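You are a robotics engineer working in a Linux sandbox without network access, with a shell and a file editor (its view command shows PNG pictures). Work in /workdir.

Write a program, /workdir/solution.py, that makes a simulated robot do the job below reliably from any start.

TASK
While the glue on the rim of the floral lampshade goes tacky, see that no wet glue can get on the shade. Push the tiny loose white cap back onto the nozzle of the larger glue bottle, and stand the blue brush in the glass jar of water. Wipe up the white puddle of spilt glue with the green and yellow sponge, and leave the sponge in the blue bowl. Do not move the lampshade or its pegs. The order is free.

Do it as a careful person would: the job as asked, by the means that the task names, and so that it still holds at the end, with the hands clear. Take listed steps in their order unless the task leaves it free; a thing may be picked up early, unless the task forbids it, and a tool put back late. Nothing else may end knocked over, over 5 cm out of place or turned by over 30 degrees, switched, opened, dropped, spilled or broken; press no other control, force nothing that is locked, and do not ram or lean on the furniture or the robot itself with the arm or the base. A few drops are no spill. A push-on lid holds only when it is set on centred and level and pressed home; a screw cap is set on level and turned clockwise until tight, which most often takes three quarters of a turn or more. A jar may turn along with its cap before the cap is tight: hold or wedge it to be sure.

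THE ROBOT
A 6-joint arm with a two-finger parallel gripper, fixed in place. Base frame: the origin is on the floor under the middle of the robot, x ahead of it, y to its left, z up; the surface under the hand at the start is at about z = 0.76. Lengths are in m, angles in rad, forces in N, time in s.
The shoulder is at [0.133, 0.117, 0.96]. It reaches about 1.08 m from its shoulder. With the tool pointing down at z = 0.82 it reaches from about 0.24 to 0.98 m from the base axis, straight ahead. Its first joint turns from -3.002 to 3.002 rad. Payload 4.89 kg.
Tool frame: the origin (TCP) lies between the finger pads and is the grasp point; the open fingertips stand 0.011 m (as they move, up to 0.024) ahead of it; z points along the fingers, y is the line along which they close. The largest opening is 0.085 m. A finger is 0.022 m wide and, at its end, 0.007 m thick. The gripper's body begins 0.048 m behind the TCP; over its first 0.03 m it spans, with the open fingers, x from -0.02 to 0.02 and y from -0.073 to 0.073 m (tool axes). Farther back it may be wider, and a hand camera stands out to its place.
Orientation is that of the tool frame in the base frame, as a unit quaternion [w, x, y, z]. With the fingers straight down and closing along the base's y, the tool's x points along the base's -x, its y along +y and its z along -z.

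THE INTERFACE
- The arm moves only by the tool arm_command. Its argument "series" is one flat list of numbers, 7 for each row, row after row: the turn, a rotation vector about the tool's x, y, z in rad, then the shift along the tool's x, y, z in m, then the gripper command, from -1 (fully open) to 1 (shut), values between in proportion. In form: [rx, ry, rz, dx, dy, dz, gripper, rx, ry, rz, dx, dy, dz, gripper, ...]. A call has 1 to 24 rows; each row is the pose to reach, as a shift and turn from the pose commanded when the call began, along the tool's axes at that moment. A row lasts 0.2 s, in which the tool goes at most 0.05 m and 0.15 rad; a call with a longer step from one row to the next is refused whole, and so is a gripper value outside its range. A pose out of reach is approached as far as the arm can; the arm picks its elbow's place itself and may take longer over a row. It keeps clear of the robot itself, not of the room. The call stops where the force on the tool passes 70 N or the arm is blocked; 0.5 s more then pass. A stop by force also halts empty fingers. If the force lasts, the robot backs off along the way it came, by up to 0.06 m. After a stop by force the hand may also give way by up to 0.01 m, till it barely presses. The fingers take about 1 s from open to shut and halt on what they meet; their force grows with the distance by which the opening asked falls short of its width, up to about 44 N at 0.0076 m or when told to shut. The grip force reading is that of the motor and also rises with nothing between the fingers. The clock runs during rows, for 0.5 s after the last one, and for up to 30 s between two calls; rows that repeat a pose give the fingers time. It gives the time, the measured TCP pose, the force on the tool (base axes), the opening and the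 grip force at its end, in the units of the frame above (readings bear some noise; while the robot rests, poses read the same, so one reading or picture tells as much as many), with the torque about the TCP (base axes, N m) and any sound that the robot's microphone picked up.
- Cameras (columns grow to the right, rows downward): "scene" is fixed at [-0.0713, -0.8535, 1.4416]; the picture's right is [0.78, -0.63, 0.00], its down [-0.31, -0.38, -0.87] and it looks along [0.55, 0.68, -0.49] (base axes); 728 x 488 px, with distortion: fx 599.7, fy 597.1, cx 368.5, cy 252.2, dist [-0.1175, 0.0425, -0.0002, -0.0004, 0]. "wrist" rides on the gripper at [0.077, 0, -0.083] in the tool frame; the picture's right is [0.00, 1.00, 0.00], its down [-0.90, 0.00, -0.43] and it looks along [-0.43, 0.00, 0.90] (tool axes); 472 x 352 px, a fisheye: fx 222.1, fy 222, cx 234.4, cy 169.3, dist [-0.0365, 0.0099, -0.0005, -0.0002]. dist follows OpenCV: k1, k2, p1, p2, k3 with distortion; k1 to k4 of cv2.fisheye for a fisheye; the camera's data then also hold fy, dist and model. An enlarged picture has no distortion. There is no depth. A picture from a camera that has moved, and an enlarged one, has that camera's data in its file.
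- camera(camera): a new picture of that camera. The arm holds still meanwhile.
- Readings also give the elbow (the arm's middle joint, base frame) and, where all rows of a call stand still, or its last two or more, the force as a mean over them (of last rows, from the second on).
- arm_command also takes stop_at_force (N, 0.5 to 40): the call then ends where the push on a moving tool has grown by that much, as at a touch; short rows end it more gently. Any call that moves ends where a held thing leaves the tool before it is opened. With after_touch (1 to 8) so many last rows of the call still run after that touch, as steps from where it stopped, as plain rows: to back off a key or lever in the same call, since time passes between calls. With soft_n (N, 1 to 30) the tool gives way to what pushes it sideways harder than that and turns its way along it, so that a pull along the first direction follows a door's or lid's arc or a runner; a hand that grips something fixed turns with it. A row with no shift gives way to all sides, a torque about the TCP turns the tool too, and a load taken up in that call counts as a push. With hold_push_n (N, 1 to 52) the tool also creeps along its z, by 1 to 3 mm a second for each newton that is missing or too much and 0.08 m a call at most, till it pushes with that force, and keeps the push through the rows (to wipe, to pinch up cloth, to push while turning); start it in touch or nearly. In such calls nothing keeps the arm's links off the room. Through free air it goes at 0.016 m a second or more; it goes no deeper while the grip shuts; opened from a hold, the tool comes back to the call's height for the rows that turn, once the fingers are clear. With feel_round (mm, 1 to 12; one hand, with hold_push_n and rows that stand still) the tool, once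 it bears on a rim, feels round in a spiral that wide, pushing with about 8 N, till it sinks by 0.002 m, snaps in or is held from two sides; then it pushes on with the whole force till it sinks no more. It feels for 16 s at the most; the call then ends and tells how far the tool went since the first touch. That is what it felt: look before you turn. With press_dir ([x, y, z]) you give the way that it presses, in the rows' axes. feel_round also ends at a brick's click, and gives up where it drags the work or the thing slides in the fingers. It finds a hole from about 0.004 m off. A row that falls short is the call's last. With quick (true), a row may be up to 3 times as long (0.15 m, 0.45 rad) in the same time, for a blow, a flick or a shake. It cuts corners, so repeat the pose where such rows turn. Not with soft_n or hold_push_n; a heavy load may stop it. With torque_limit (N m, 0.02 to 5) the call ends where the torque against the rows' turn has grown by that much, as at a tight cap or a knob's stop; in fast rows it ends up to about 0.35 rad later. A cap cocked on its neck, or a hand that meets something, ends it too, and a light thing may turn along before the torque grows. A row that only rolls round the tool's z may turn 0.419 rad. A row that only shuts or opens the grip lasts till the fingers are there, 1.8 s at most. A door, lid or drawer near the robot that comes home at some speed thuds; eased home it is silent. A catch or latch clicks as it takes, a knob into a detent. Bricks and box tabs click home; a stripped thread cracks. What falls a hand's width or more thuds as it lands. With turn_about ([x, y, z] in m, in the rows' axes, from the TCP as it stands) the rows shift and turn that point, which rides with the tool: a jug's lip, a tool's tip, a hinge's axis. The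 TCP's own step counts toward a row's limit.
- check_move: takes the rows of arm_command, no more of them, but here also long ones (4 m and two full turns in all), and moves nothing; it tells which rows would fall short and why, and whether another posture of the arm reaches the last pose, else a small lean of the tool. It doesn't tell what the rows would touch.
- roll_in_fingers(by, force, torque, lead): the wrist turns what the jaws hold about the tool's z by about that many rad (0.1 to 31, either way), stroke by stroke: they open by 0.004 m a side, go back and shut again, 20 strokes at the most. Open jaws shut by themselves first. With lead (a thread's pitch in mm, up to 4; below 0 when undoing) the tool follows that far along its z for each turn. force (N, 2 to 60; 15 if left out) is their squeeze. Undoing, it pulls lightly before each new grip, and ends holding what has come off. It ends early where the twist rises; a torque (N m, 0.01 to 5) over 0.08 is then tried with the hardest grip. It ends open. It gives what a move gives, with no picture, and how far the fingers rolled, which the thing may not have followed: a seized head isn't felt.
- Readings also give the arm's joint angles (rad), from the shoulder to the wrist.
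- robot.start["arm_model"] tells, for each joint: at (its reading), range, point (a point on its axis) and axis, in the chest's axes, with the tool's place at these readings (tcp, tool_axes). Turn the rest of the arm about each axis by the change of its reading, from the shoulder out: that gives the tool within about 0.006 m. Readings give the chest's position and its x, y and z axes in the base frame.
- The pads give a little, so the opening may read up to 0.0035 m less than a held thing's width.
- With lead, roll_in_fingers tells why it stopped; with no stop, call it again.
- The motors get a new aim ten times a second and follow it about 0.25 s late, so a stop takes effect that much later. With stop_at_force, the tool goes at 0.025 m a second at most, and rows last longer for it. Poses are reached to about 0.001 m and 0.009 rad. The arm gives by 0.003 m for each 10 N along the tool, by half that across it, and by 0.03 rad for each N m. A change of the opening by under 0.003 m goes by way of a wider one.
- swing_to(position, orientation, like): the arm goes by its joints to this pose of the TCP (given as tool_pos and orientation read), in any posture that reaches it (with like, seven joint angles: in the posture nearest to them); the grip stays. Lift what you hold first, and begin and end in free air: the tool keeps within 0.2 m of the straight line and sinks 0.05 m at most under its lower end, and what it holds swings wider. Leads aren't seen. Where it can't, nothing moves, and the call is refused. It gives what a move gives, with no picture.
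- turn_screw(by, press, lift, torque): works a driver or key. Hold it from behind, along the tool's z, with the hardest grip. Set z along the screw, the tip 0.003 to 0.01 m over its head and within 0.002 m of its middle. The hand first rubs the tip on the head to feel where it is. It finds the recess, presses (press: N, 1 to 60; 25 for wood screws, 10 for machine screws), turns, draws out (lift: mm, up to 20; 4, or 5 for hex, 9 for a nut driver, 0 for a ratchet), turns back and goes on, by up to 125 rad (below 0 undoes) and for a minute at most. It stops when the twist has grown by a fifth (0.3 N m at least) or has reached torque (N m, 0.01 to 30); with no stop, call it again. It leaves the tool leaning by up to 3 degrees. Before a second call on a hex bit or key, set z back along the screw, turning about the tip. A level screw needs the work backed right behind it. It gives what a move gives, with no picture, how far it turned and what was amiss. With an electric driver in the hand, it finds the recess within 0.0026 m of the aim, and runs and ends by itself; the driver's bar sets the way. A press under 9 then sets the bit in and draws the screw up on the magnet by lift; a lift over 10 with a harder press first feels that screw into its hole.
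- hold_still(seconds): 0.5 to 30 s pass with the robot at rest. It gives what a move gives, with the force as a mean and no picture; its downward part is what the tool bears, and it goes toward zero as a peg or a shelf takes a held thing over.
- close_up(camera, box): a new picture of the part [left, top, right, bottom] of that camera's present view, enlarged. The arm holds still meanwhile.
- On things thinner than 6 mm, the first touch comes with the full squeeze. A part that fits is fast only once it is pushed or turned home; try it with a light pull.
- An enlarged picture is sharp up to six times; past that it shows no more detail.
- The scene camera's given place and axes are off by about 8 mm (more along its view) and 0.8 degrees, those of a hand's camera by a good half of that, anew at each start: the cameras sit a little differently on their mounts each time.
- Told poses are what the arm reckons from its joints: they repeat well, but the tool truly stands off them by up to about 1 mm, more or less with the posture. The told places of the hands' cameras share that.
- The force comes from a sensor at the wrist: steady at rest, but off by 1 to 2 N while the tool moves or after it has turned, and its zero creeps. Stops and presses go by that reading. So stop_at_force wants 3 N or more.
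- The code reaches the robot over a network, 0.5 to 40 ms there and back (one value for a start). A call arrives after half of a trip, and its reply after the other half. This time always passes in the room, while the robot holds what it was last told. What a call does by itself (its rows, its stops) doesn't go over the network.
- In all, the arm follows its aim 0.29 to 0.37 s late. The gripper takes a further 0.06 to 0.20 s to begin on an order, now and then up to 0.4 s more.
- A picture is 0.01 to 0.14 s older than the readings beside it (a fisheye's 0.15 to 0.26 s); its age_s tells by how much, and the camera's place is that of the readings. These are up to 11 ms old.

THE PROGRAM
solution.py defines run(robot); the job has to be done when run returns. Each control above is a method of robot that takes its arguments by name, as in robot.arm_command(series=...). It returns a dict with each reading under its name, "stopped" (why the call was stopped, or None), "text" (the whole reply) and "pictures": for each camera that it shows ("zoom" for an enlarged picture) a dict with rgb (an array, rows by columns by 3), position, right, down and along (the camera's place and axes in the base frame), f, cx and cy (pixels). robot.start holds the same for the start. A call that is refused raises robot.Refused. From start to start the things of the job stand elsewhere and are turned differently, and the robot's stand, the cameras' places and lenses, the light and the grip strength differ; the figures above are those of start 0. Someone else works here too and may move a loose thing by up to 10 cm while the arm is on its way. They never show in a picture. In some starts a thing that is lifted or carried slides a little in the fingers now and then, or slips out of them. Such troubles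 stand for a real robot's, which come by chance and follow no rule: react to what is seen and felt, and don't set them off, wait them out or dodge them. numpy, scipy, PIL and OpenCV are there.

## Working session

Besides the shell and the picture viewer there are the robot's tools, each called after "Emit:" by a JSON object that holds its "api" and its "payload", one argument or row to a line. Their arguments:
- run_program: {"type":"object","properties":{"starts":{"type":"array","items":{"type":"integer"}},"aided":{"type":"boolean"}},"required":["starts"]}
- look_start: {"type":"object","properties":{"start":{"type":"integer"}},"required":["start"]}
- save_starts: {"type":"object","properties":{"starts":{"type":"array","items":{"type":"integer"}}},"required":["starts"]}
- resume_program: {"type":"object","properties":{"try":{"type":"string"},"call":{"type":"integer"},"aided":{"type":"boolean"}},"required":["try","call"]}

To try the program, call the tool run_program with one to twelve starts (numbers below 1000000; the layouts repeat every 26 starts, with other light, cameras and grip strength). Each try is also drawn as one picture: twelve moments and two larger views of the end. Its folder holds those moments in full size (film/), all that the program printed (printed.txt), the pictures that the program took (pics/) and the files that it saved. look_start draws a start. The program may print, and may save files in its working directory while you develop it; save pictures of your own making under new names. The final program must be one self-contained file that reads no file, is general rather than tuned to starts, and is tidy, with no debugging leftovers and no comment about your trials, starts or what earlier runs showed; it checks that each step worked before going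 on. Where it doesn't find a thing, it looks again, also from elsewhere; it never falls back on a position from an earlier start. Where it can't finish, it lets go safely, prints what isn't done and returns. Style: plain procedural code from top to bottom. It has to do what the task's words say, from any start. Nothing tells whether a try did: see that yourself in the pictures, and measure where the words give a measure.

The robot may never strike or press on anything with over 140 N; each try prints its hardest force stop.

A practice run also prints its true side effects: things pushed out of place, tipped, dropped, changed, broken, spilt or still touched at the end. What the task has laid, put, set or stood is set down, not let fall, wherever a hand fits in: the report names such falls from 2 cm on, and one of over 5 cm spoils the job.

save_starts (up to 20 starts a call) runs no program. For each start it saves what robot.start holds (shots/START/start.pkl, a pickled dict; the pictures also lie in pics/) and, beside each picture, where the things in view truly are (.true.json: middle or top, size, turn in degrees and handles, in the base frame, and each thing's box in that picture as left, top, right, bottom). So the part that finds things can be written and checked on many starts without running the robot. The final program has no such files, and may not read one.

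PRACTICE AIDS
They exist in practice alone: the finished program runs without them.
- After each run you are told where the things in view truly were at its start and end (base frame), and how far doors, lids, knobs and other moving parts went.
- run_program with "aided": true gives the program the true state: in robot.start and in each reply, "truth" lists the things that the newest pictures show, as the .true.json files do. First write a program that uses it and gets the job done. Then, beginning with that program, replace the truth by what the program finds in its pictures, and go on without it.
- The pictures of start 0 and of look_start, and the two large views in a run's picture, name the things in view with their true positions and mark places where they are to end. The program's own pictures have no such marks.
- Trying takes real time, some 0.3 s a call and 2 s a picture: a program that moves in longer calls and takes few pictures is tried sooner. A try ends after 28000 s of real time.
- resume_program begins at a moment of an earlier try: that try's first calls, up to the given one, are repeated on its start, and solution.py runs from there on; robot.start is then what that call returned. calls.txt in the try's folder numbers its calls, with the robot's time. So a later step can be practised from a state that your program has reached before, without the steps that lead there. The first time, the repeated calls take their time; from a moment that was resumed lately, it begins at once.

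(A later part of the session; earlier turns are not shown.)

View /workdir/runs/015_start0/film.png

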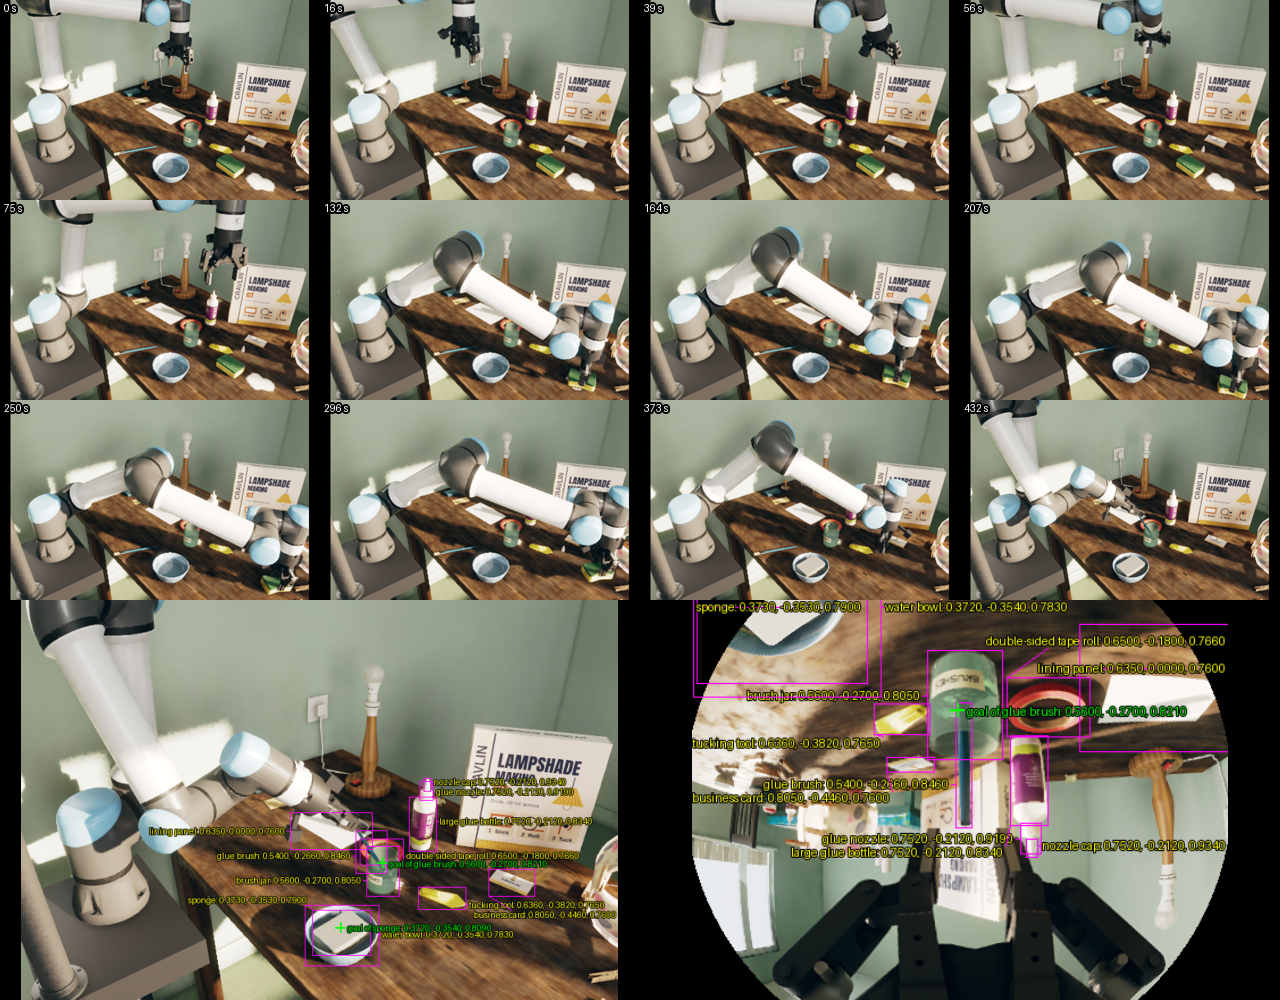

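```bash
cd /workdir && ls . src dev runs | head -120 && wc -l src/* && cat src/a_head.py src/b_geometry.py src/c_motion.py
```

```text
.:
__pycache__
dev
pics
runs
shots
solution.py
src
start0

dev:
base.py
build.sh
env.py
hooks.py
lay.py
layouts.txt
ld.py
m.png
mont.py
mounts.pkl
sheet.py
sheet_a.png
sheet_b.png
sheet_c.png
t1.py
t2.py
t3.py
t4.py
t5.py
t6.py
t7.py
vis.py
x_collect.py

runs:
003_start0
004_start0
005_start0
006_start0
007_start0
008_start0
009_start0
010_start104
010_start26
010_start52
010_start78
011_start52
012_start1
012_start10
012_start12
012_start20
012_start24
012_start25
012_start28
012_start4
012_start43
012_start48
012_start5
012_start8
013_start1
013_start25
013_start4
013_start48
013_start5
013_start8
014_start0
015_start0

src:
a_head.py
b_geometry.py
c_motion.py
d_camera.py
e_depth.py
f_find.py
g_outline.py
h_spot.py
i_plan.py
j_look.py
k_jobs.py
   54 src/a_head.py
  105 src/b_geometry.py
   63 src/c_motion.py
  121 src/d_camera.py
   40 src/e_depth.py
   65 src/f_find.py
   51 src/g_outline.py
   99 src/h_spot.py
   83 src/i_plan.py
   73 src/j_look.py
  232 src/k_jobs.py
  986 total
"""Clears wet glue away from a lampshade: wipes up the puddle, caps the bottle and stands the brush in water.

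A pose is (x, y, z, yaw, tilt): the fingers point down at tilt 0, and a positive tilt raises the hand camera.
A thing is known by its foot ('at') and its axis; the brush's foot is the tip of its bristles.
"""
import cv2
import numpy as np
from scipy import ndimage
from scipy.optimize import least_squares, minimize
from scipy.spatial import cKDTree
from scipy.spatial.transform import Rotation

TABLE = 0.76
AREA = (0.12, 1.12, -1.05, 0.25)
WOOD = np.array([130, 102, 68])
UP = np.array([0.0, 0.0, 1.0])
WIDE = 0.085
EYE = np.array([0.077, 0.0, -0.083])
YAWS = np.radians(np.arange(-270, 181, 15))

# The hand's stops on its round over the table: x, y, yaw, tilt.
ROUND = [(0.60, -0.17, 0.0, 0.0), (0.56, -0.10, 0.4, -0.8), (0.40, -0.14, 0.0, 0.0), (0.38, -0.38, 0.0, 0.0),
         (0.36, -0.66, 0.0, 0.0), (0.55, -0.58, 0.0, 0.0), (0.62, -0.52, -0.4, -0.5), (0.68, -0.36, 0.0, -0.5),
         (0.76, -0.22, -0.5, -0.5), (0.77, -0.08, -1.0, -0.3), (0.68, -0.16, 0.7, -0.8), (0.69, -0.39, -0.4, 0.0),
         (0.56, -0.36, 1.2, 0.0), (0.50, -0.46, -1.9, 0.0)]

# Profiles of the round things: height above the foot, radius.
SHAPES = {'bowl': [(0, 0.045), (0.025, 0.060), (0.046, 0.068)],
          'jar': [(0, 0.033), (0.075, 0.033), (0.090, 0.030)],
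          'bottle': [(0, 0.026), (0.120, 0.026), (0.136, 0.013), (0.138, 0.014), (0.153, 0.014), (0.154, 0.007),
                     (0.160, 0.006), (0.181, 0.002)],
          'cap': [(0, 0.0075), (0.014, 0.0072), (0.025, 0.0035), (0.029, 0.002)],
          'brush': [(0, 0.0065), (0.045, 0.006), (0.050, 0.004), (0.130, 0.004), (0.185, 0.0028)]}

# Discs of colour by which round things are spotted: tint, height, radius, weight.
DISCS = {'bowl': [('blue', 0.044, 0.066, 0.4), ('pale', 0.044, 0.066, 0.6)],
         'jar': [('glass', 0.005, 0.032, 0.5), ('glass', 0.085, 0.032, 0.5)],
         'bottle': [('pale', 0.120, 0.025, 0.3), ('pale', 0.150, 0.014, 0.3), ('magenta', 0.060, 0.026, 0.2),
                    ('pale', 0.005, 0.026, 0.2)],
         'cap': [('pale', 0.008, 0.007, 0.5), ('pale', 0.014, 0.007, 0.5)]}

GOOD_FIT = {'bowl': 0.45, 'jar': 0.35, 'bottle': 0.35, 'cap': 0.5, 'brush': 0.45}
RESTS = {'cap': 0.0075, 'brush': 0.004}
PINCHED_AT = {'cap': (0.008,), 'brush': (0.128, 0.115, 0.142)}
RAISED_BY = {'cap': 0.045, 'brush': 0.11}

state = {}
things = {}


class Setback(Exception):
    """A step did not work; the message says which."""


# ---------------------------------------------------------------- the hand and the arm

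def unit(v):
    return v / np.maximum(np.linalg.norm(v, axis=-1, keepdims=True), 1e-9)


def wrap(angle):
    return (angle + np.pi) % (2 * np.pi) - np.pi


def heading(yaw):
    return np.stack([np.cos(yaw), np.sin(yaw), 0 * yaw], -1)


def combinations(*values):
    return np.stack(np.meshgrid(*values, indexing='ij'), -1).reshape(-1, len(values))


def axes(pose):
    """The tool's x, y and z as columns."""
    c, s, ct, st = np.cos(pose[..., 3]), np.sin(pose[..., 3]), np.cos(pose[..., 4]), np.sin(pose[..., 4])
    rows = (-c * ct, -s, -c * st), (-s * ct, c, -s * st), (st, 0 * s, -ct)
    return np.stack([np.stack(row, -1) for row in rows], -2)


def pose_for(place, offset, yaw, tilt):
    """The poses that bring the point `offset` of the tool to `place`."""
    yaw, tilt = np.broadcast_arrays(yaw, tilt)
    pose = np.stack([0 * yaw, 0 * yaw, 0 * yaw, yaw, tilt], -1).astype(float)
    pose[..., :3] = place - (axes(pose) @ np.asarray(offset, float)[..., None])[..., 0]
    return pose


def shifted(pose, by):
    pose = np.array(pose, float)
    pose[..., :3] += by
    return pose


def fingertip(width):
    """How far the fingertips stand ahead of the TCP at this opening."""
    return 0.024 - 0.057 * (1 - np.cos(np.arcsin((width / 2 - 0.006) / 0.057)))


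def hand_spheres(width):
    """Spheres (x, y, z, radius) in the tool frame that cover the hand; the last two are its camera."""
    tip, y = fingertip(width), width / 2
    side = [(x, y + 0.0035, tip - z, 0.0048) for x in (-0.007, 0, 0.007) for z in (0.0045, 0.013, 0.022, 0.031)]
    side += [(0, y + 0.010, tip - 0.044, 0.015), (0, y + 0.020, tip - 0.056, 0.015),
             (0, y / 2 + 0.038, tip / 2 - 0.062, 0.015), (0, 0.054 + y / 10, -0.072, 0.016),
             (0, y / 2 + 0.010, tip / 2 - 0.062, 0.019), (0, 0.030, -0.085, 0.022)]
    body = [(0, 0, -0.068, 0.021), (0, 0, -0.105, 0.034), (0, 0, -0.135, 0.040), (0, 0, -0.170, 0.041),
            (0, 0, -0.205, 0.042), (-0.043, 0, -0.088, 0.018), (-0.043, 0, -0.110, 0.018),
            (0.052, 0, -0.115, 0.015), (0.083, 0, -0.095, 0.022)]
    return np.array(side + [(a, -b, c, r) for a, b, c, r in side] + body)


def load_spheres():
    """Spheres in the tool frame that cover what the hand holds."""
    held = state['held']
    if not held:
        return np.zeros((0, 4))
    if held['name'] == 'sponge':
        return combinations((-0.03, -0.01, 0.01, 0.03), (-0.015, 0.015), (0.016,), (0.018,))
    height, radius = np.array(SHAPES[held['name']]).T
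    steps = np.arange(0.004, height[-1], 0.007)
    return np.c_[held['at'] + np.outer(steps, held['axis']), np.interp(steps, height, radius)]


def measure_arm(start):
    """The lengths of the arm's links, from its model."""
    model = start['arm_model']
    real = [any(axis) for axis in model['axis']]
    point, side = np.array(model['point'])[real], np.array(model['axis'][1])
    flat = point - np.outer(point @ side, side)
    outward = np.array(model['axis'][-2])
    centre = point[4] + outward * ((point[5] - point[4]) @ outward)
    return {'base': point[0] + start['chest position'], 'upper': np.linalg.norm(flat[2] - flat[1]),
            'fore': np.linalg.norm(flat[3] - flat[2]), 'offset': (point[4] - point[0]) @ side,
            'wrist': np.linalg.norm(centre - point[4]), 'hand': np.linalg.norm(model['tcp'] - centre),
            'roll': model['range'][-1][1]}


def arm_spheres(poses):
    """Centres of spheres that cover the forearm and the wrist, and whether each pose is within reach."""
    arm, frame = state['arm'], axes(poses)
    centre = poses[:, :3] - arm['hand'] * frame[..., 2] - arm['base']
    radius = np.maximum(np.hypot(centre[:, 0], centre[:, 1]), 0.2)
    swing = np.arctan2(centre[:, 1], centre[:, 0]) - np.arcsin(arm['offset'] / radius)
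    ahead, side = heading(swing), heading(swing + np.pi / 2)
    back = unit(np.cross(side, frame[..., 2]))
    joint = centre + arm['wrist'] * back
    wrist = joint - arm['offset'] * side
    span = np.linalg.norm(wrist, axis=1)
    bend = (span ** 2 + arm['upper'] ** 2 - arm['fore'] ** 2) / (2 * span * arm['upper'])
    rise = np.arctan2(wrist[:, 2], np.sum(wrist * ahead, 1)) + np.arccos(np.clip(bend, -1, 1))
    elbow = arm['upper'] * (np.cos(rise)[:, None] * ahead + np.sin(rise)[:, None] * UP)
    roll = np.arctan2(-np.sum(back * frame[..., 1], 1), np.sum(back * frame[..., 0], 1))
    roll = swing - poses[:, 3] + wrap(roll - swing + poses[:, 3])
    reached = ((span < arm['upper'] + arm['fore'] - 0.012) & (span > 0.2) & (radius > 0.22)
               & (np.abs(roll) < arm['roll'] - 0.08) & (np.abs(np.sum(side * frame[..., 2], 1)) < 0.85))
    spheres = [elbow + (wrist - elbow) * k for k in (0.4, 0.55, 0.7, 0.85, 1)] + [(wrist + joint) / 2, joint, centre]
    return np.stack(spheres, 1) + arm['base'], reached


# ---------------------------------------------------------------- moving

def note(reply):
    state['reply'] = reply
    return reply


def measured():
    """The pose that the arm reports, with its yaw counted on from the commanded one."""
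    frame = Rotation.from_quat(np.roll(state['reply']['orientation'], -1)).as_matrix()
    yaw = state['pose'][3] + wrap(np.arctan2(-frame[0, 1], frame[1, 1]) - state['pose'][3])
    return np.r_[state['reply']['tool_pos'], yaw, np.arctan2(frame[2, 0], -frame[2, 2])], frame


def line(start, end, step=0.04, turn=0.13):
    change = end - start
    count = int(np.ceil(max(np.linalg.norm(change[:3]) / step, np.linalg.norm(change[3:]) / turn, 1)))
    return start + change * np.linspace(0, 1, count + 1)[1:, None]


def rows(poses):
    turns = Rotation.from_matrix(state['frame'].T @ axes(poses)).as_rotvec()
    shifts = (poses[:, :3] - state['pose'][:3]) @ state['frame']
    return np.c_[turns, shifts, np.full(len(poses), 1 - 2 * state['opening'] / WIDE)].ravel().tolist()


def follow(robot, poses, **options):
    """Runs through the poses, one to a row; returns why it stopped early, or None."""
    for first in range(0, len(poses), 24):
        part = poses[first:first + 24]
        reply = note(robot.arm_command(series=rows(part), **options))
        state['heard'] += str(reply.get('heard') or '')
        if reply['stopped'] or np.linalg.norm(reply['tool_pos'] - part[-1, :3]) > 0.02:
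            state['pose'] = part[np.argmin(np.linalg.norm(part[:, :3] - reply['tool_pos'], axis=1))]
            note(robot.hold_still(seconds=0.5))
            state['pose'], state['frame'] = measured()
            return reply['stopped'] or 'the pose is out of reach'
        state['pose'], state['frame'] = part[-1], axes(part[-1])
    return None


def move(robot, pose, step=0.04):
    stopped = follow(robot, line(state['pose'], pose, step))
    if stopped:
        raise Setback(f'a move ended early: {stopped}')


def touch(robot, pose, force, step=0.004):
    """Goes slowly towards the pose; tells whether it met something with this force on the way."""
    stopped = follow(robot, line(state['pose'], pose, step), stop_at_force=force)
    if stopped and 'force' not in stopped:
        raise Setback(f'a move ended early: {stopped}')
    return bool(stopped)


def set_fingers(robot, opening):
    """Opens or shuts the fingers; gives the width at which they came to rest."""
    if opening != state['opening']:
        state['opening'] = opening
        follow(robot, state['pose'][None])
    return state['reply']['grip_width']
```

```bash
cd /workdir && cat src/d_camera.py src/e_depth.py src/f_find.py src/g_outline.py
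```

```text
# ---------------------------------------------------------------- the hand camera

def camera_pose(pic, mount=None):
    """The camera's true place and axes: the told ones, corrected by how it sits on its mount."""
    mount = state['mount'] if mount is None else mount
    told = np.column_stack([pic['right'], pic['down'], pic['along']])
    return pic['position'] + told @ mount[:3], told @ Rotation.from_rotvec(mount[3:]).as_matrix()


def project(pic, points):
    eye, frame = camera_pose(pic)
    x, y, z = np.moveaxis((np.asarray(points) - eye) @ frame, -1, 0)
    if pic.get('model') == 'fisheye':
        r = np.hypot(x, y) + 1e-12
        angle = np.arctan2(r, z)
        scale = angle * np.polyval([*pic['dist'][::-1], 1], angle * angle) / r
    else:
        scale = 1 / np.maximum(z, 1e-6)
    return np.stack([pic['cx'] + pic['f'] * scale * x, pic['cy'] + pic.get('fy', pic['f']) * scale * y], -1)


def rays(pic, pixels, mount=None):
    x, y = (pixels[..., 0] - pic['cx']) / pic['f'], (pixels[..., 1] - pic['cy']) / pic.get('fy', pic['f'])
    z = np.ones_like(x)
    if pic.get('model') == 'fisheye':
        angle = r = np.hypot(x, y) + 1e-12
        for _ in range(4):
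            angle = r / np.polyval([*pic['dist'][::-1], 1], angle * angle)
        z = r / np.tan(angle)
    eye, frame = camera_pose(pic, mount)
    return eye, unit(np.stack([x, y, z], -1) @ frame.T)


def on_table(pic, pixels, mount=None):
    eye, ray = rays(pic, pixels, mount)
    return eye + ray * ((TABLE - eye[2]) / np.minimum(ray[..., 2:], -1e-3))


def clear_view(pic, slack):
    """The pixels that show the room rather than the hand or the lens's black rim."""
    height, width = pic['rgb'].shape[:2]
    eye, ray = rays(pic, np.stack(np.meshgrid(np.arange(1.5, width, 4), np.arange(1.5, height, 4)), -1))
    clear = ray @ pic['along'] > np.cos(1.0)
    for *centre, radius in pic['hand']:
        towards = pic['pose'][:3] + axes(pic['pose']) @ centre - eye
        clear &= ray @ unit(towards) < np.cos(np.arcsin((radius + slack) / np.linalg.norm(towards)))
    return cv2.resize(clear.astype(np.uint8), (width, height), interpolation=cv2.INTER_NEAREST)


def prepare(pic):
    pic['gray'] = cv2.cvtColor(pic['rgb'], cv2.COLOR_RGB2GRAY).astype(np.float32)
    pic['clear'] = clear_view(pic, 0.003 if state['mount'].any() else 0.009)
    return pic


def photo(robot):
    note(robot.hold_still(seconds=0.5))
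    pic = robot.camera(camera='wrist')['pictures']['wrist']
    hand = np.vstack([hand_spheres(state['reply']['grip_width'])[:-2], load_spheres()])
    return prepare(dict(pic, pose=measured()[0], hand=hand))


def enlarge(robot, pic, points, margin):
    """A close-up of the part of the picture that shows these points."""
    pixels = project(pic, np.reshape(points, (-1, 3)))
    size = np.array(pic['rgb'].shape[1::-1])
    border = margin * pic['f'] / np.linalg.norm(np.reshape(points, (-1, 3)).mean(0) - pic['position'])
    half = np.clip(np.ptp(pixels, axis=0).max() / 2 + border, 30, 130)
    middle = np.clip((pixels.min(0) + pixels.max(0)) / 2, half + 1, size - half - 1)
    zoom = robot.close_up(camera='wrist', box=np.r_[middle - half, middle + half].tolist())['pictures']['zoom']
    return prepare(dict(zoom, pose=pic['pose'], hand=pic['hand']))


def grid(area, cell, z=TABLE):
    x, y = np.meshgrid(np.arange(*area[:2], cell), np.arange(*area[2:], cell), indexing='ij')
    return np.stack([x, y, np.full_like(x, z)], -1)


def around(point, reach):
    return point[0] - reach, point[0] + reach, point[1] - reach, point[1] + reach


def sample(pic, image, points):
    """What the image shows at a 2-D array of points in space, and which of them are in clear view."""
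    pixels = project(pic, points).astype(np.float32)
    return cv2.remap(image, pixels, None, cv2.INTER_LINEAR), cv2.remap(pic['clear'], pixels, None, cv2.INTER_NEAREST) > 0


def calibrate(pics):
    """Finds how the camera sits on the hand by making its pictures of the table top agree."""
    cell = 0.002
    table = grid(AREA, cell)
    for levels in (3, 1, 0):
        tops = []
        for pic in pics:
            top, seen = sample(pic, pic['gray'], table)
            seen &= np.linalg.norm(table[..., :2] - pic['position'][:2], axis=-1) < 1.1 * (pic['position'][2] - TABLE)
            grain = cv2.GaussianBlur(top, (0, 0), 0.8) - cv2.GaussianBlur(top, (0, 0), 5)
            grain /= np.sqrt(cv2.GaussianBlur(grain * grain, (0, 0), 5) + 2)
            tops.append((np.clip(128 + 50 * grain, 0, 255).astype(np.uint8),
                         cv2.erode(seen.astype(np.uint8), np.ones((21, 21), np.uint8))))
        pairs = []
        for i, j in zip(*np.triu_indices(len(pics), 1)):
            shared = tops[i][1] & tops[j][1]
            if shared.sum() < 12000 or np.linalg.norm(pics[i]['position'] - pics[j]['position']) > 0.3:
                continue
            here = cv2.goodFeaturesToTrack(tops[i][0], 100, 0.05, 12, mask=shared, blockSize=15)
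            there, found, error = cv2.calcOpticalFlowPyrLK(tops[i][0], tops[j][0], here, None, maxLevel=levels)
            good = (found[:, 0] > 0) & (error[:, 0] < 28) & (np.linalg.norm(here - there, axis=-1)[:, 0] < 3 + 6 * levels)
            ends = [table[0, 0] + cell * np.c_[v[good, 0, ::-1], np.zeros(good.sum())] for v in (here, there)]
            pairs.append((pics[i], project(pics[i], ends[0]), pics[j], project(pics[j], ends[1])))

        def gaps(mount):
            apart = [(on_table(a, u, mount) - on_table(b, v, mount))[:, :2].ravel() for a, u, b, v in pairs]
            return np.concatenate(apart + [0.02 * mount])

        state['mount'] = least_squares(gaps, state['mount'], loss='cauchy', f_scale=0.0005 * (1 + levels),
                                       x_scale=0.005).x
    return np.median(np.abs(gaps(state['mount'])))


# ---------------------------------------------------------------- what stands in the way

def depth_map(one, other):
    """Matches two pictures taken side by side; gives the first camera, its axes, its rays and their lengths."""
    left, right = sorted((one, other), key=lambda pic: pic['position'] @ one['right'])
    eye, second = camera_pose(left)[0], camera_pose(right)[0]
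    across = unit(second - eye)
    ahead = unit(left['along'] - across * (left['along'] @ across))
    frame = np.column_stack([across, np.cross(ahead, across), ahead])
    most = 96
    sideways, downward = np.meshgrid(np.arange(-220 - most, 220) / 220, np.arange(-190, 190) / 220)
    ray = np.stack([np.sin(sideways), np.cos(sideways) * np.sin(downward), np.cos(sideways) * np.cos(downward)], -1) @ frame.T
    (a, seen_a), (b, seen_b) = sample(left, left['rgb'], eye + ray), sample(right, right['rgb'], second + ray)
    matcher = cv2.StereoSGBM_create(0, most, 5, P1=600, P2=3000, disp12MaxDiff=1, uniquenessRatio=12,
                                    speckleWindowSize=80, speckleRange=2, mode=cv2.STEREO_SGBM_MODE_HH)
    shift = matcher.compute(a * seen_a[..., None], b * seen_b[..., None]) / 16
    row, column = np.indices(shift.shape)
    seen_a, seen_b = (ndimage.binary_erosion(seen, iterations=3) for seen in (seen_a, seen_b))
    good = (shift > 2) & seen_a & seen_b[row, np.clip(column - shift, 0, column.max()).astype(int)]
    length = np.linalg.norm(second - eye) * np.cos(sideways - shift / 220) / np.sin(np.maximum(shift, 1) / 220)
    return eye, frame, ray[:, most:], np.where(good, length, np.nan)[:, most:]


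def raised_points(pics):
    """Points well above the table that several picture pairs agree on and that the others do not see through."""
    maps = [depth_map(a, b) for a, b in zip(pics[::2], pics[1::2])]
    points = np.concatenate([(eye + ray * length[..., None])[length < 0.6] for eye, _, ray, length in maps])
    points = points[np.all((points > (AREA[0], AREA[2], TABLE + 0.025)) & (points < (AREA[1], AREA[3], 1.3)), axis=1)]
    points = np.unique(np.round(points / 0.004), axis=0) * 0.004
    votes, doubts = np.zeros(len(points)), np.zeros(len(points))
    for eye, frame, _, length in maps:
        x, y, z = ((points - eye) @ frame).T
        far = np.sqrt(x * x + y * y + z * z)
        at = 190 + 220 * np.arctan2(y, z), 220 + 220 * np.arcsin(x / far)
        gap = (ndimage.map_coordinates(length, at, order=0, cval=np.nan) - far) / (0.003 + 0.045 * far ** 2)
        votes += np.abs(gap) < 1
        doubts += gap > 2
    return points[(votes >= 2) & (votes > 2 * doubts)]


# ---------------------------------------------------------------- finding things by their colour

def balance_colours(pics):
    """Scales the colours so that the wooden table top has its usual brown whatever the light and the camera."""
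    table = grid((0.3, 0.9, -0.8, 0.0), 0.008)
    wood = np.concatenate([colour[seen] for colour, seen in (sample(pic, pic['rgb'], table) for pic in pics)])
    state['gain'] = (WOOD / np.median(wood, axis=0)).astype(np.float32)


def tint(pic, name):
    """How strongly each pixel shows a tint: about 0 on wood in sun or shade, and 1 on a thing of that tint."""
    if name not in pic:
        r, g, b = np.moveaxis(cv2.GaussianBlur(pic['rgb'], (0, 0), 0.6) * state['gain'], -1, 0)
        pale, green, unclipped = b - 0.55 * r, g - np.maximum(r, b), pic['rgb'].min(axis=2) < 215
        pic.update(pale=(pale - 5) / 45, white=np.minimum(pale / 45, np.minimum(r, b) / 70 - 1.2) - 0.5,
                   green=(green - 5) / 35, magenta=unclipped * (np.minimum(r, b) - g) / 20,
                   blue=unclipped * np.minimum(b - r + 5, 2 * (b - g) + 20) / 25,
                   gaudy=np.abs(g - 0.55 * r - 0.45 * b) / 50,
                   glass=unclipped * np.min([(g - r + 8) / 15, (38 - green) / 10, (g - 40) / 25], axis=0))
    return pic[name]


def top_view(pics, name, cells, share=0.5):
    """A map of a tint on a level grid: the value that all but this share of the pictures reach."""
    layers = []
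    for pic in pics:
        value, seen = sample(pic, tint(pic, name), cells)
        steep = np.linalg.norm(cells[..., :2] - pic['position'][:2], axis=-1) < 1.3 * (pic['position'][2] - cells[..., 2])
        layers.append(np.where(seen & steep, np.clip(value, 0, 1), np.nan))
    layers = np.sort(layers, axis=0)
    rank = np.maximum(np.isfinite(layers).sum(0) - 1, 0) * share
    return np.nan_to_num(np.take_along_axis(layers, rank.astype(int)[None], 0)[0])


def round_candidates(pics, name, area):
    """Places where the thing's discs of colour stand out against their surroundings, the likeliest first."""
    cell, score = 0.002 if name == 'cap' else 0.004, []
    for colour, height, radius, weight in DISCS[name]:
        cells = grid(area, cell, TABLE + height)
        reach = int((radius + 0.016) / cell)
        far = cell * np.hypot(*np.mgrid[-reach:reach + 1, -reach:reach + 1])
        disc, ring = far < radius, (far > radius + 0.004) & (far < radius + 0.016)
        view = top_view(pics, colour, cells, 0.35)
        around = cv2.filter2D(view, -1, ring / ring.sum())
        if name == 'cap':
            around = (around + cv2.dilate(view, ring.astype(np.uint8))) / 2
        score.append(weight * (cv2.filter2D(view, -1, disc / disc.sum()) - around))
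    score = np.sum(score, axis=0)
    peaks = np.argwhere((score == ndimage.maximum_filter(score, 9)) & (score > 0.15))
    return sorted(((score[i, j], np.r_[cells[i, j, :2], TABLE]) for i, j in peaks), key=lambda peak: -peak[0])


def patches(pics, colour, height, area, cell=0.002):
    """The connected patches of a tint at this height: their points, middle, long direction, length and width."""
    cells = grid(area, cell, TABLE + height)
    labels, _ = ndimage.label(top_view(pics, colour, cells) > 0.5, np.ones((3, 3)))
    for label, box in enumerate(ndimage.find_objects(labels), 1):
        points = cells[box][labels[box] == label]
        if len(points) >= 4:
            middle, sides, angle = cv2.minAreaRect(points[:, :2].astype(np.float32))
            yield {'points': points, 'area': len(points) * cell ** 2, 'at': np.r_[middle, TABLE],
                   'yaw': np.radians(angle + 90 * (sides[0] < sides[1])),
                   'length': max(sides) + cell, 'width': min(sides) + cell}


# ---------------------------------------------------------------- measuring round things by their outline

def rings(name, foot, axis=UP):
    """Circles about the thing's axis that give its shape."""
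    height, radius = np.array(SHAPES[name]).T[..., None, None]
    across = unit(np.cross(axis, np.eye(3)[np.argmin(np.abs(axis))]))
    angle = np.linspace(0, 2 * np.pi, 32, endpoint=False)[:, None]
    return foot + height * axis + radius * (np.cos(angle) * across + np.sin(angle) * np.cross(axis, across))


def edges(pic, blur):
    if ('edges', blur) not in pic:
        down, right = np.gradient(cv2.GaussianBlur(tint(pic, 'pale'), (0, 0), blur))
        pic['edges', blur] = np.dstack([right, down]) / np.sqrt(right ** 2 + down ** 2 + (0.2 / blur) ** 2)[..., None]
    return pic['edges', blur]


def outline(pic, shape):
    """The pixels along the shape's outline that are in clear view, their inward normals, and their share."""
    corners = np.round(16 * np.clip(project(pic, shape), -999, 1999)).astype(np.int32)
    mask = np.zeros_like(pic['clear'])
    for pair in zip(corners, corners[1:]):
        cv2.fillConvexPoly(mask, cv2.convexHull(np.concatenate(pair)), 1, shift=4)
    contours = cv2.findContours(mask, cv2.RETR_EXTERNAL, cv2.CHAIN_APPROX_NONE)[0]
    contour = contours[0][:, 0] if contours else np.zeros((1, 2), int)
    normal = unit(np.roll(contour, -2, 0) - np.roll(contour, 2, 0))[:, ::-1] * (1, -1)
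    shown = (pic['clear'][contour[:, 1], contour[:, 0]] > 0) & np.all((contour > 1) & (contour + 2 < mask.shape[::-1]), 1)
    return contour[shown], normal[shown], shown.mean()


def support(pic, shape, blur):
    """How well the edges in the picture follow the shape's outline, from 0 to 1."""
    pixels, normal, share = outline(pic, shape)
    along = np.sum(edges(pic, blur)[pixels[:, 1], pixels[:, 0]] * normal, axis=1)
    return np.maximum(along, -0.5 * along).mean() if share > 0.25 else 0.0


def fit_outline(pics, shape, guess, steps, rounds):
    """Adjusts the parameters of shape() till its outline fits the pictures; gives them and each picture's support."""
    best, size = np.array(guess, float), np.array(steps, float)
    middle = shape(best).mean((0, 1))
    for _ in range(rounds):
        blurs = [round(np.clip(0.5 * size[0] * pic['f'] / np.linalg.norm(middle - pic['position']), 1.5, 12) - 0.01)
                 for pic in pics]
        best = minimize(lambda values: -sum(support(pic, shape(values), blur) for pic, blur in zip(pics, blurs)), best,
                        method='Nelder-Mead', options={'initial_simplex': np.vstack([best, best + np.diag(size)]),
                                                       'maxfev': 14 * len(best), 'xatol': 0, 'fatol': 0}).x
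        size /= 2
    return best, np.array([support(pic, shape(best), blur) for pic, blur in zip(pics, blurs)])
```

```bash
cd /workdir && cat src/h_spot.py src/i_plan.py src/j_look.py
```

```text
# ---------------------------------------------------------------- where each thing is

def spot_round(pics, name, area):
    """Likely places of a round thing, judged by colour and outline in several pictures."""
    for colour, foot in round_candidates(pics, name, area)[:5]:
        views = [pic for pic in pics if outline(pic, rings(name, foot))[2] > 0.7]
        views = sorted(views, key=lambda pic: np.linalg.norm(pic['position'] - foot))[:8]
        if views:
            place, fits = fit_outline(views[::1 + len(views) // 5], lambda xy: rings(name, np.r_[xy, TABLE]),
                                      foot[:2], (0.005, 0.005), 2)
            yield {'at': np.r_[place, TABLE], 'axis': UP, 'score': colour * fits.mean() ** 2}


def spot_sponge(pics, area):
    for patch in patches(pics, 'green', 0.032, area):
        misfit = abs(patch['length'] - 0.091) + abs(patch['width'] - 0.062)
        if misfit < 0.035 and patch['area'] > 0.75 * patch['length'] * patch['width']:
            yield {'at': patch['at'], 'axis': heading(patch['yaw']), 'score': -misfit}


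def spot_brush(pics, area):
    """The blue handle is a thin line; the bristles are at the end where a thin pale stretch carries it on."""
    along, across = np.arange(-0.17, 0.17, 0.002), np.array([-0.003, 0, 0.003, -0.017, 0.017])
    for patch in patches(pics, 'blue', 0.005, area):
        if 0.06 < patch['length'] < 0.17 and patch['area'] < 0.016 * patch['length']:
            middle = patch['points'].mean(0)
            axis = np.linalg.svd(patch['points'] - middle, full_matrices=False)[2][0]
            for way in (axis, -axis):
                strip = middle + along[:, None, None] * way + across[:, None] * np.cross(UP, way)
                pale, blue = top_view(pics, 'pale', strip), top_view(pics, 'blue', strip)[:, :3].max(1)
                head = pale[:, :3].max(1) - pale[:, 3:].mean(1) - blue
                fits = [head[i:i + 24].mean() + blue[i + 26:i + 90].mean() for i in range(len(along) - 90)]
                if max(fits) > 1:
                    yield {'at': middle + along[np.argmax(fits)] * way, 'axis': way, 'score': max(fits)}


def spot_puddle(pics, area):
    """The puddle is flat and white like paper, but has no straight sides."""
    for patch in patches(pics, 'white', 0.0, area):
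        hull = cv2.contourArea(cv2.convexHull(patch['points'][:, :2].astype(np.float32)))
        rounded = hull < 0.88 * (patch['length'] - 0.002) * (patch['width'] - 0.002)
        if 0.002 < patch['area'] < 0.014 and patch['length'] < 2 * patch['width'] and rounded:
            if not np.any(np.linalg.norm(state['raised'][:, :2] - patch['at'][:2], axis=1) < 0.03):
                yield {'at': patch['at'], 'glue': patch['points'], 'score': patch['area']}


def spot(pics, name, area=AREA):
    """Where the pictures suggest that the thing is, the likeliest place first."""
    if name in DISCS:
        found = spot_round(pics, name, area)
    else:
        found = {'sponge': spot_sponge, 'brush': spot_brush, 'puddle': spot_puddle}[name](pics, area)
    return sorted(found, key=lambda thing: -thing['score'])


def surface(name):
    """Points on the thing where it is thought to be."""
    thing = things[name]
    if name == 'puddle':
        return thing['glue']
    if name == 'sponge':
        block = combinations(np.linspace(-0.045, 0.045, 12), np.linspace(-0.03, 0.03, 8), (0.008, 0.02, 0.032))
        return thing['at'] + block @ np.array([thing['axis'], np.cross(UP, thing['axis']), UP])
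    shape = rings(name, thing['at'], thing['axis'])
    bands = [np.linspace(a, b, 2 + int(np.abs(b - a).max() / 0.008)) for a, b in zip(shape, shape[1:])]
    return np.concatenate(bands).reshape(-1, 3)


def lying(name, values):
    """A thing on its side, from its middle's x and y and its yaw."""
    x, y, yaw = values
    length = SHAPES[name][-1][0]
    return {'at': np.array([x, y, TABLE + RESTS[name]]) - length / 2 * heading(yaw), 'axis': heading(yaw)}


def standing(name, values):
    return {'at': np.r_[values, TABLE], 'axis': UP}


def refine(zooms, name):
    """Fits the thing to close-ups of it; keeps the result and says so if it fits them all."""
    thing = things[name]
    if name == 'sponge':
        found = spot(zooms, name, around(thing['at'], 0.1))
        thing.update(*found[:1])
        return bool(found)
    middle = thing['at'] + SHAPES[name][-1][0] / 2 * thing['axis']
    tries = [(standing, middle[:2], (0.004, 0.004))]
    if thing['axis'][2] < 0.5:
        tries = [(lying, np.r_[middle[:2], np.arctan2(thing['axis'][1], thing['axis'][0])], (0.004, 0.004, 0.05))]
    for posture, guess, steps in tries:
        values, fits = fit_outline(zooms, lambda v: rings(name, *posture(name, v).values()), guess, steps, 5)
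        state['fits'] = fits
        if fits.min() > GOOD_FIT[name]:
            thing.update(posture(name, values))
            return True
    return False


# ---------------------------------------------------------------- keeping clear

def map_obstacles(pics):
    """Keeps what stands on the table apart from the things of the job: tall things as columns, low ones as clutter."""
    known = cKDTree(np.concatenate([surface(name) for name in things]))
    points = state['raised'][state['raised'][:, 2] > TABLE + 0.035]
    points = points[known.query(points)[0] > 0.018]
    points = points[cKDTree(points).query(points, 16)[0][:, -1] < 0.014]
    columns, which = np.unique(np.round(points[:, :2] / 0.006), axis=0, return_inverse=True)
    tops = ndimage.maximum(points[:, 2], which.ravel(), np.arange(len(columns)))
    state['fixed'] = np.array([(*xy * 0.006, z) for xy, top in zip(columns, tops) for z in np.arange(top, TABLE, -0.012)])
    cells = grid(AREA, 0.003, TABLE + 0.008)
    low = cells[np.maximum(top_view(pics, 'pale', cells, 0.2), top_view(pics, 'gaudy', cells, 0.2)) > 0.5]
    state['clutter'] = cKDTree(low[cKDTree(known.data[:, :2]).query(low[:, :2])[0] > 0.012])


def clearance(poses, spheres, skip=(), down=False):
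    """The smallest gap round the arm and the tool's spheres at each pose, or -1 where the pose is out of reach.

    With `down`, the fingers and their load are meant to come close to the table.
    """
    links, reached = arm_spheres(poses)
    gaps = np.full(len(poses), -1.0)
    poses, links = poses[reached], links[reached]
    centres = np.concatenate([poses[:, None, :3] + spheres[:, :3] @ np.swapaxes(axes(poses), 1, 2), links], axis=1)
    radii = np.r_[spheres[:, 3], np.full(links.shape[1], 0.058)]
    solid = cKDTree(np.vstack([state['fixed']] + [surface(name) for name in things if name not in ('puddle', *skip)]))
    gap = np.minimum(solid.query(centres, distance_upper_bound=0.09)[0] - radii, 0.03)
    low = centres[..., 2] < TABLE + 0.05
    soft = np.full(gap.shape, 1.0)
    soft[low] = state['clutter'].query(centres[low], distance_upper_bound=0.05)[0]
    gap = np.minimum(gap, np.maximum(soft - radii, 0) + 0.01)
    front = down & (np.r_[spheres[:, 2], np.full(links.shape[1], -1)] > -0.03)
    gaps[reached] = np.minimum(gap, centres[..., 2] - radii - TABLE + front).min(axis=1)
    return gaps


def tool_spheres():
    return np.vstack([hand_spheres(max(state['opening'], state['reply']['grip_width'])), load_spheres()])


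def route(goal):
    """The shortest clear way to the pose: straight, or up, across and down. None if there is none."""
    start, spheres = state['pose'], tool_spheres()
    ways = [[start, goal]]
    for height, first, second in combinations(np.arange(max(start[2], goal[2]), 1.3, 0.03), (0, 0.12), (0, 0.12)):
        over = [np.r_[pose[:2] * (1 - pull), height, pose[3:]] for pose, pull in ((start, first), (goal, second))]
        ways.append([start, *over, goal])
    ends = clearance(np.array([start, goal]), spheres) - 0.003
    for way in sorted(ways, key=lambda way: np.linalg.norm(np.diff(way, axis=0)[:, :3], axis=1).sum()):
        path = np.concatenate([line(a, b, 0.015, 0.08) for a, b in zip(way, way[1:])])
        away = [np.linalg.norm((path - end) * (1, 1, 0, 0.1, 0.1), axis=1) for end in (start, goal)]
        needed = np.clip(np.minimum(ends[0] + 0.2 * away[0], ends[1] + 0.2 * away[1]), -0.1, 0.024)
        if np.all(clearance(path, spheres) >= needed):
            return np.concatenate([line(a, b) for a, b in zip(way, way[1:])])
    return None


def travel(robot, goal):
    path = route(goal)
    stopped = 'there is no clear way' if path is None else follow(robot, path)
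    if stopped:
        raise Setback(f'a move ended early: {stopped}')


def rate(poses, spheres, skip, lift):
    """A cost for each pose that the hand is to come down onto from `lift` above: low where there is room."""
    gaps = clearance(poses, spheres, skip, down=True)
    return np.where((gaps > 0.002) & arm_spheres(shifted(poses, lift * UP))[1], 200 * (0.025 - np.minimum(gaps, 0.025)), np.inf)


def choose(robot, poses, costs, lift):
    """The cheapest of the poses that the arm can really get to, by way of the place `lift` above it."""
    costs = costs + 0.3 * np.abs(poses[:, 3] - state['pose'][3])
    for best in np.argsort(costs)[:12]:
        path = route(shifted(poses[best], lift * UP)) if np.isfinite(costs[best]) else None
        if path is not None:
            checked = np.vstack([path[::1 + len(path) // 21], path[-1], poses[best]])
            if 'would fall short' not in robot.check_move(series=rows(checked)):
                return poses[best]
    raise Setback('there is no room for the hand')


# ---------------------------------------------------------------- looking

def look_over_table(robot):
    """Takes a pair of pictures at each stop of a round high above the table."""
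    pics = []
    for x, y, yaw, tilt in ROUND:
        stop = np.array([x, y, 1.16, yaw, tilt])
        pair = [shifted(stop, side * axes(stop)[:, 1]) for side in (-0.025, 0.025)]
        for pose in sorted(pair, key=lambda pose: np.linalg.norm(pose[:3] - state['pose'][:3])):
            if 'fixed' not in state:
                move(robot, pose)
            elif clearance(pose[None], tool_spheres())[0] > 0.02:
                travel(robot, pose)
            else:
                continue
            pics.append(photo(robot))
    return pics


def look_at(robot, name, point, distance, earlier=()):
    """Takes a picture of the point from a free place with a clear line of sight, and from a new side."""
    sideways = 0.09 if state['held'] and state['held']['name'] == 'sponge' else 0.04
    offset = np.array([sideways, 0, distance - 0.083])
    poses = pose_for(point, offset, *combinations(YAWS, (0.0, -0.35, -0.7)).T)
    sight = np.c_[np.linspace(EYE, offset, 12)[1:-1], np.full(10, -0.002)]
    costs = rate(poses, np.vstack([tool_spheres(), sight]), [name], 0) + np.abs(poses[:, 4] + 0.35)
    for pic in earlier:
        costs += 3 * np.exp(-wrap(poses[:, 3] - pic['pose'][3]) ** 2)
    travel(robot, choose(robot, poses, costs, 0))
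    return photo(robot)


def measure(robot, name):
    """Looks closely at the thing from two sides; tells whether it is where it was thought to be."""
    zooms = []
    for _ in range(2):
        points = surface(name)
        pic = look_at(robot, name, np.r_[points.mean(0)[:2], points[:, 2].max() - 0.02], 0.24, zooms)
        zooms.append(enlarge(robot, pic, points, 0.025))
    return refine(zooms, name)


def search(robot, name):
    """Looks for a thing round the place where it was last, then all over the table."""
    last = things.get(name)
    for near in [True] * bool(last) + [False]:
        pics = []
        for _ in range(3 * near):
            pics.append(look_at(robot, name, np.r_[last['at'][:2], TABLE + 0.05], 0.36, pics))
        for guess in spot(pics or look_over_table(robot), name, around(last['at'], 0.22) if near else AREA)[:3]:
            things[name] = guess
            if name == 'puddle' or measure(robot, name):
                return
    things.pop(name, None)
    raise Setback(f'the {name} was not found')


def hover_over(robot, name, plan, lift):
    """Hovers `lift` above the planned pose until a fresh picture of the thing bears the plan out; gives that pose."""
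    seen = False
    for _ in range(6):
        pose = plan(robot, lift)
        hover = shifted(pose, lift * UP)
        settled = seen and np.linalg.norm((hover - state['pose']) * (1, 1, 1, 0.1, 0.1)) < 0.015
        travel(robot, hover)
        if settled:
            return pose
        seen = refine([enlarge(robot, photo(robot), surface(name), 0.025)], name)
        if not seen:
            search(robot, name)
    raise Setback(f'the {name} could not be made out from close by')
```

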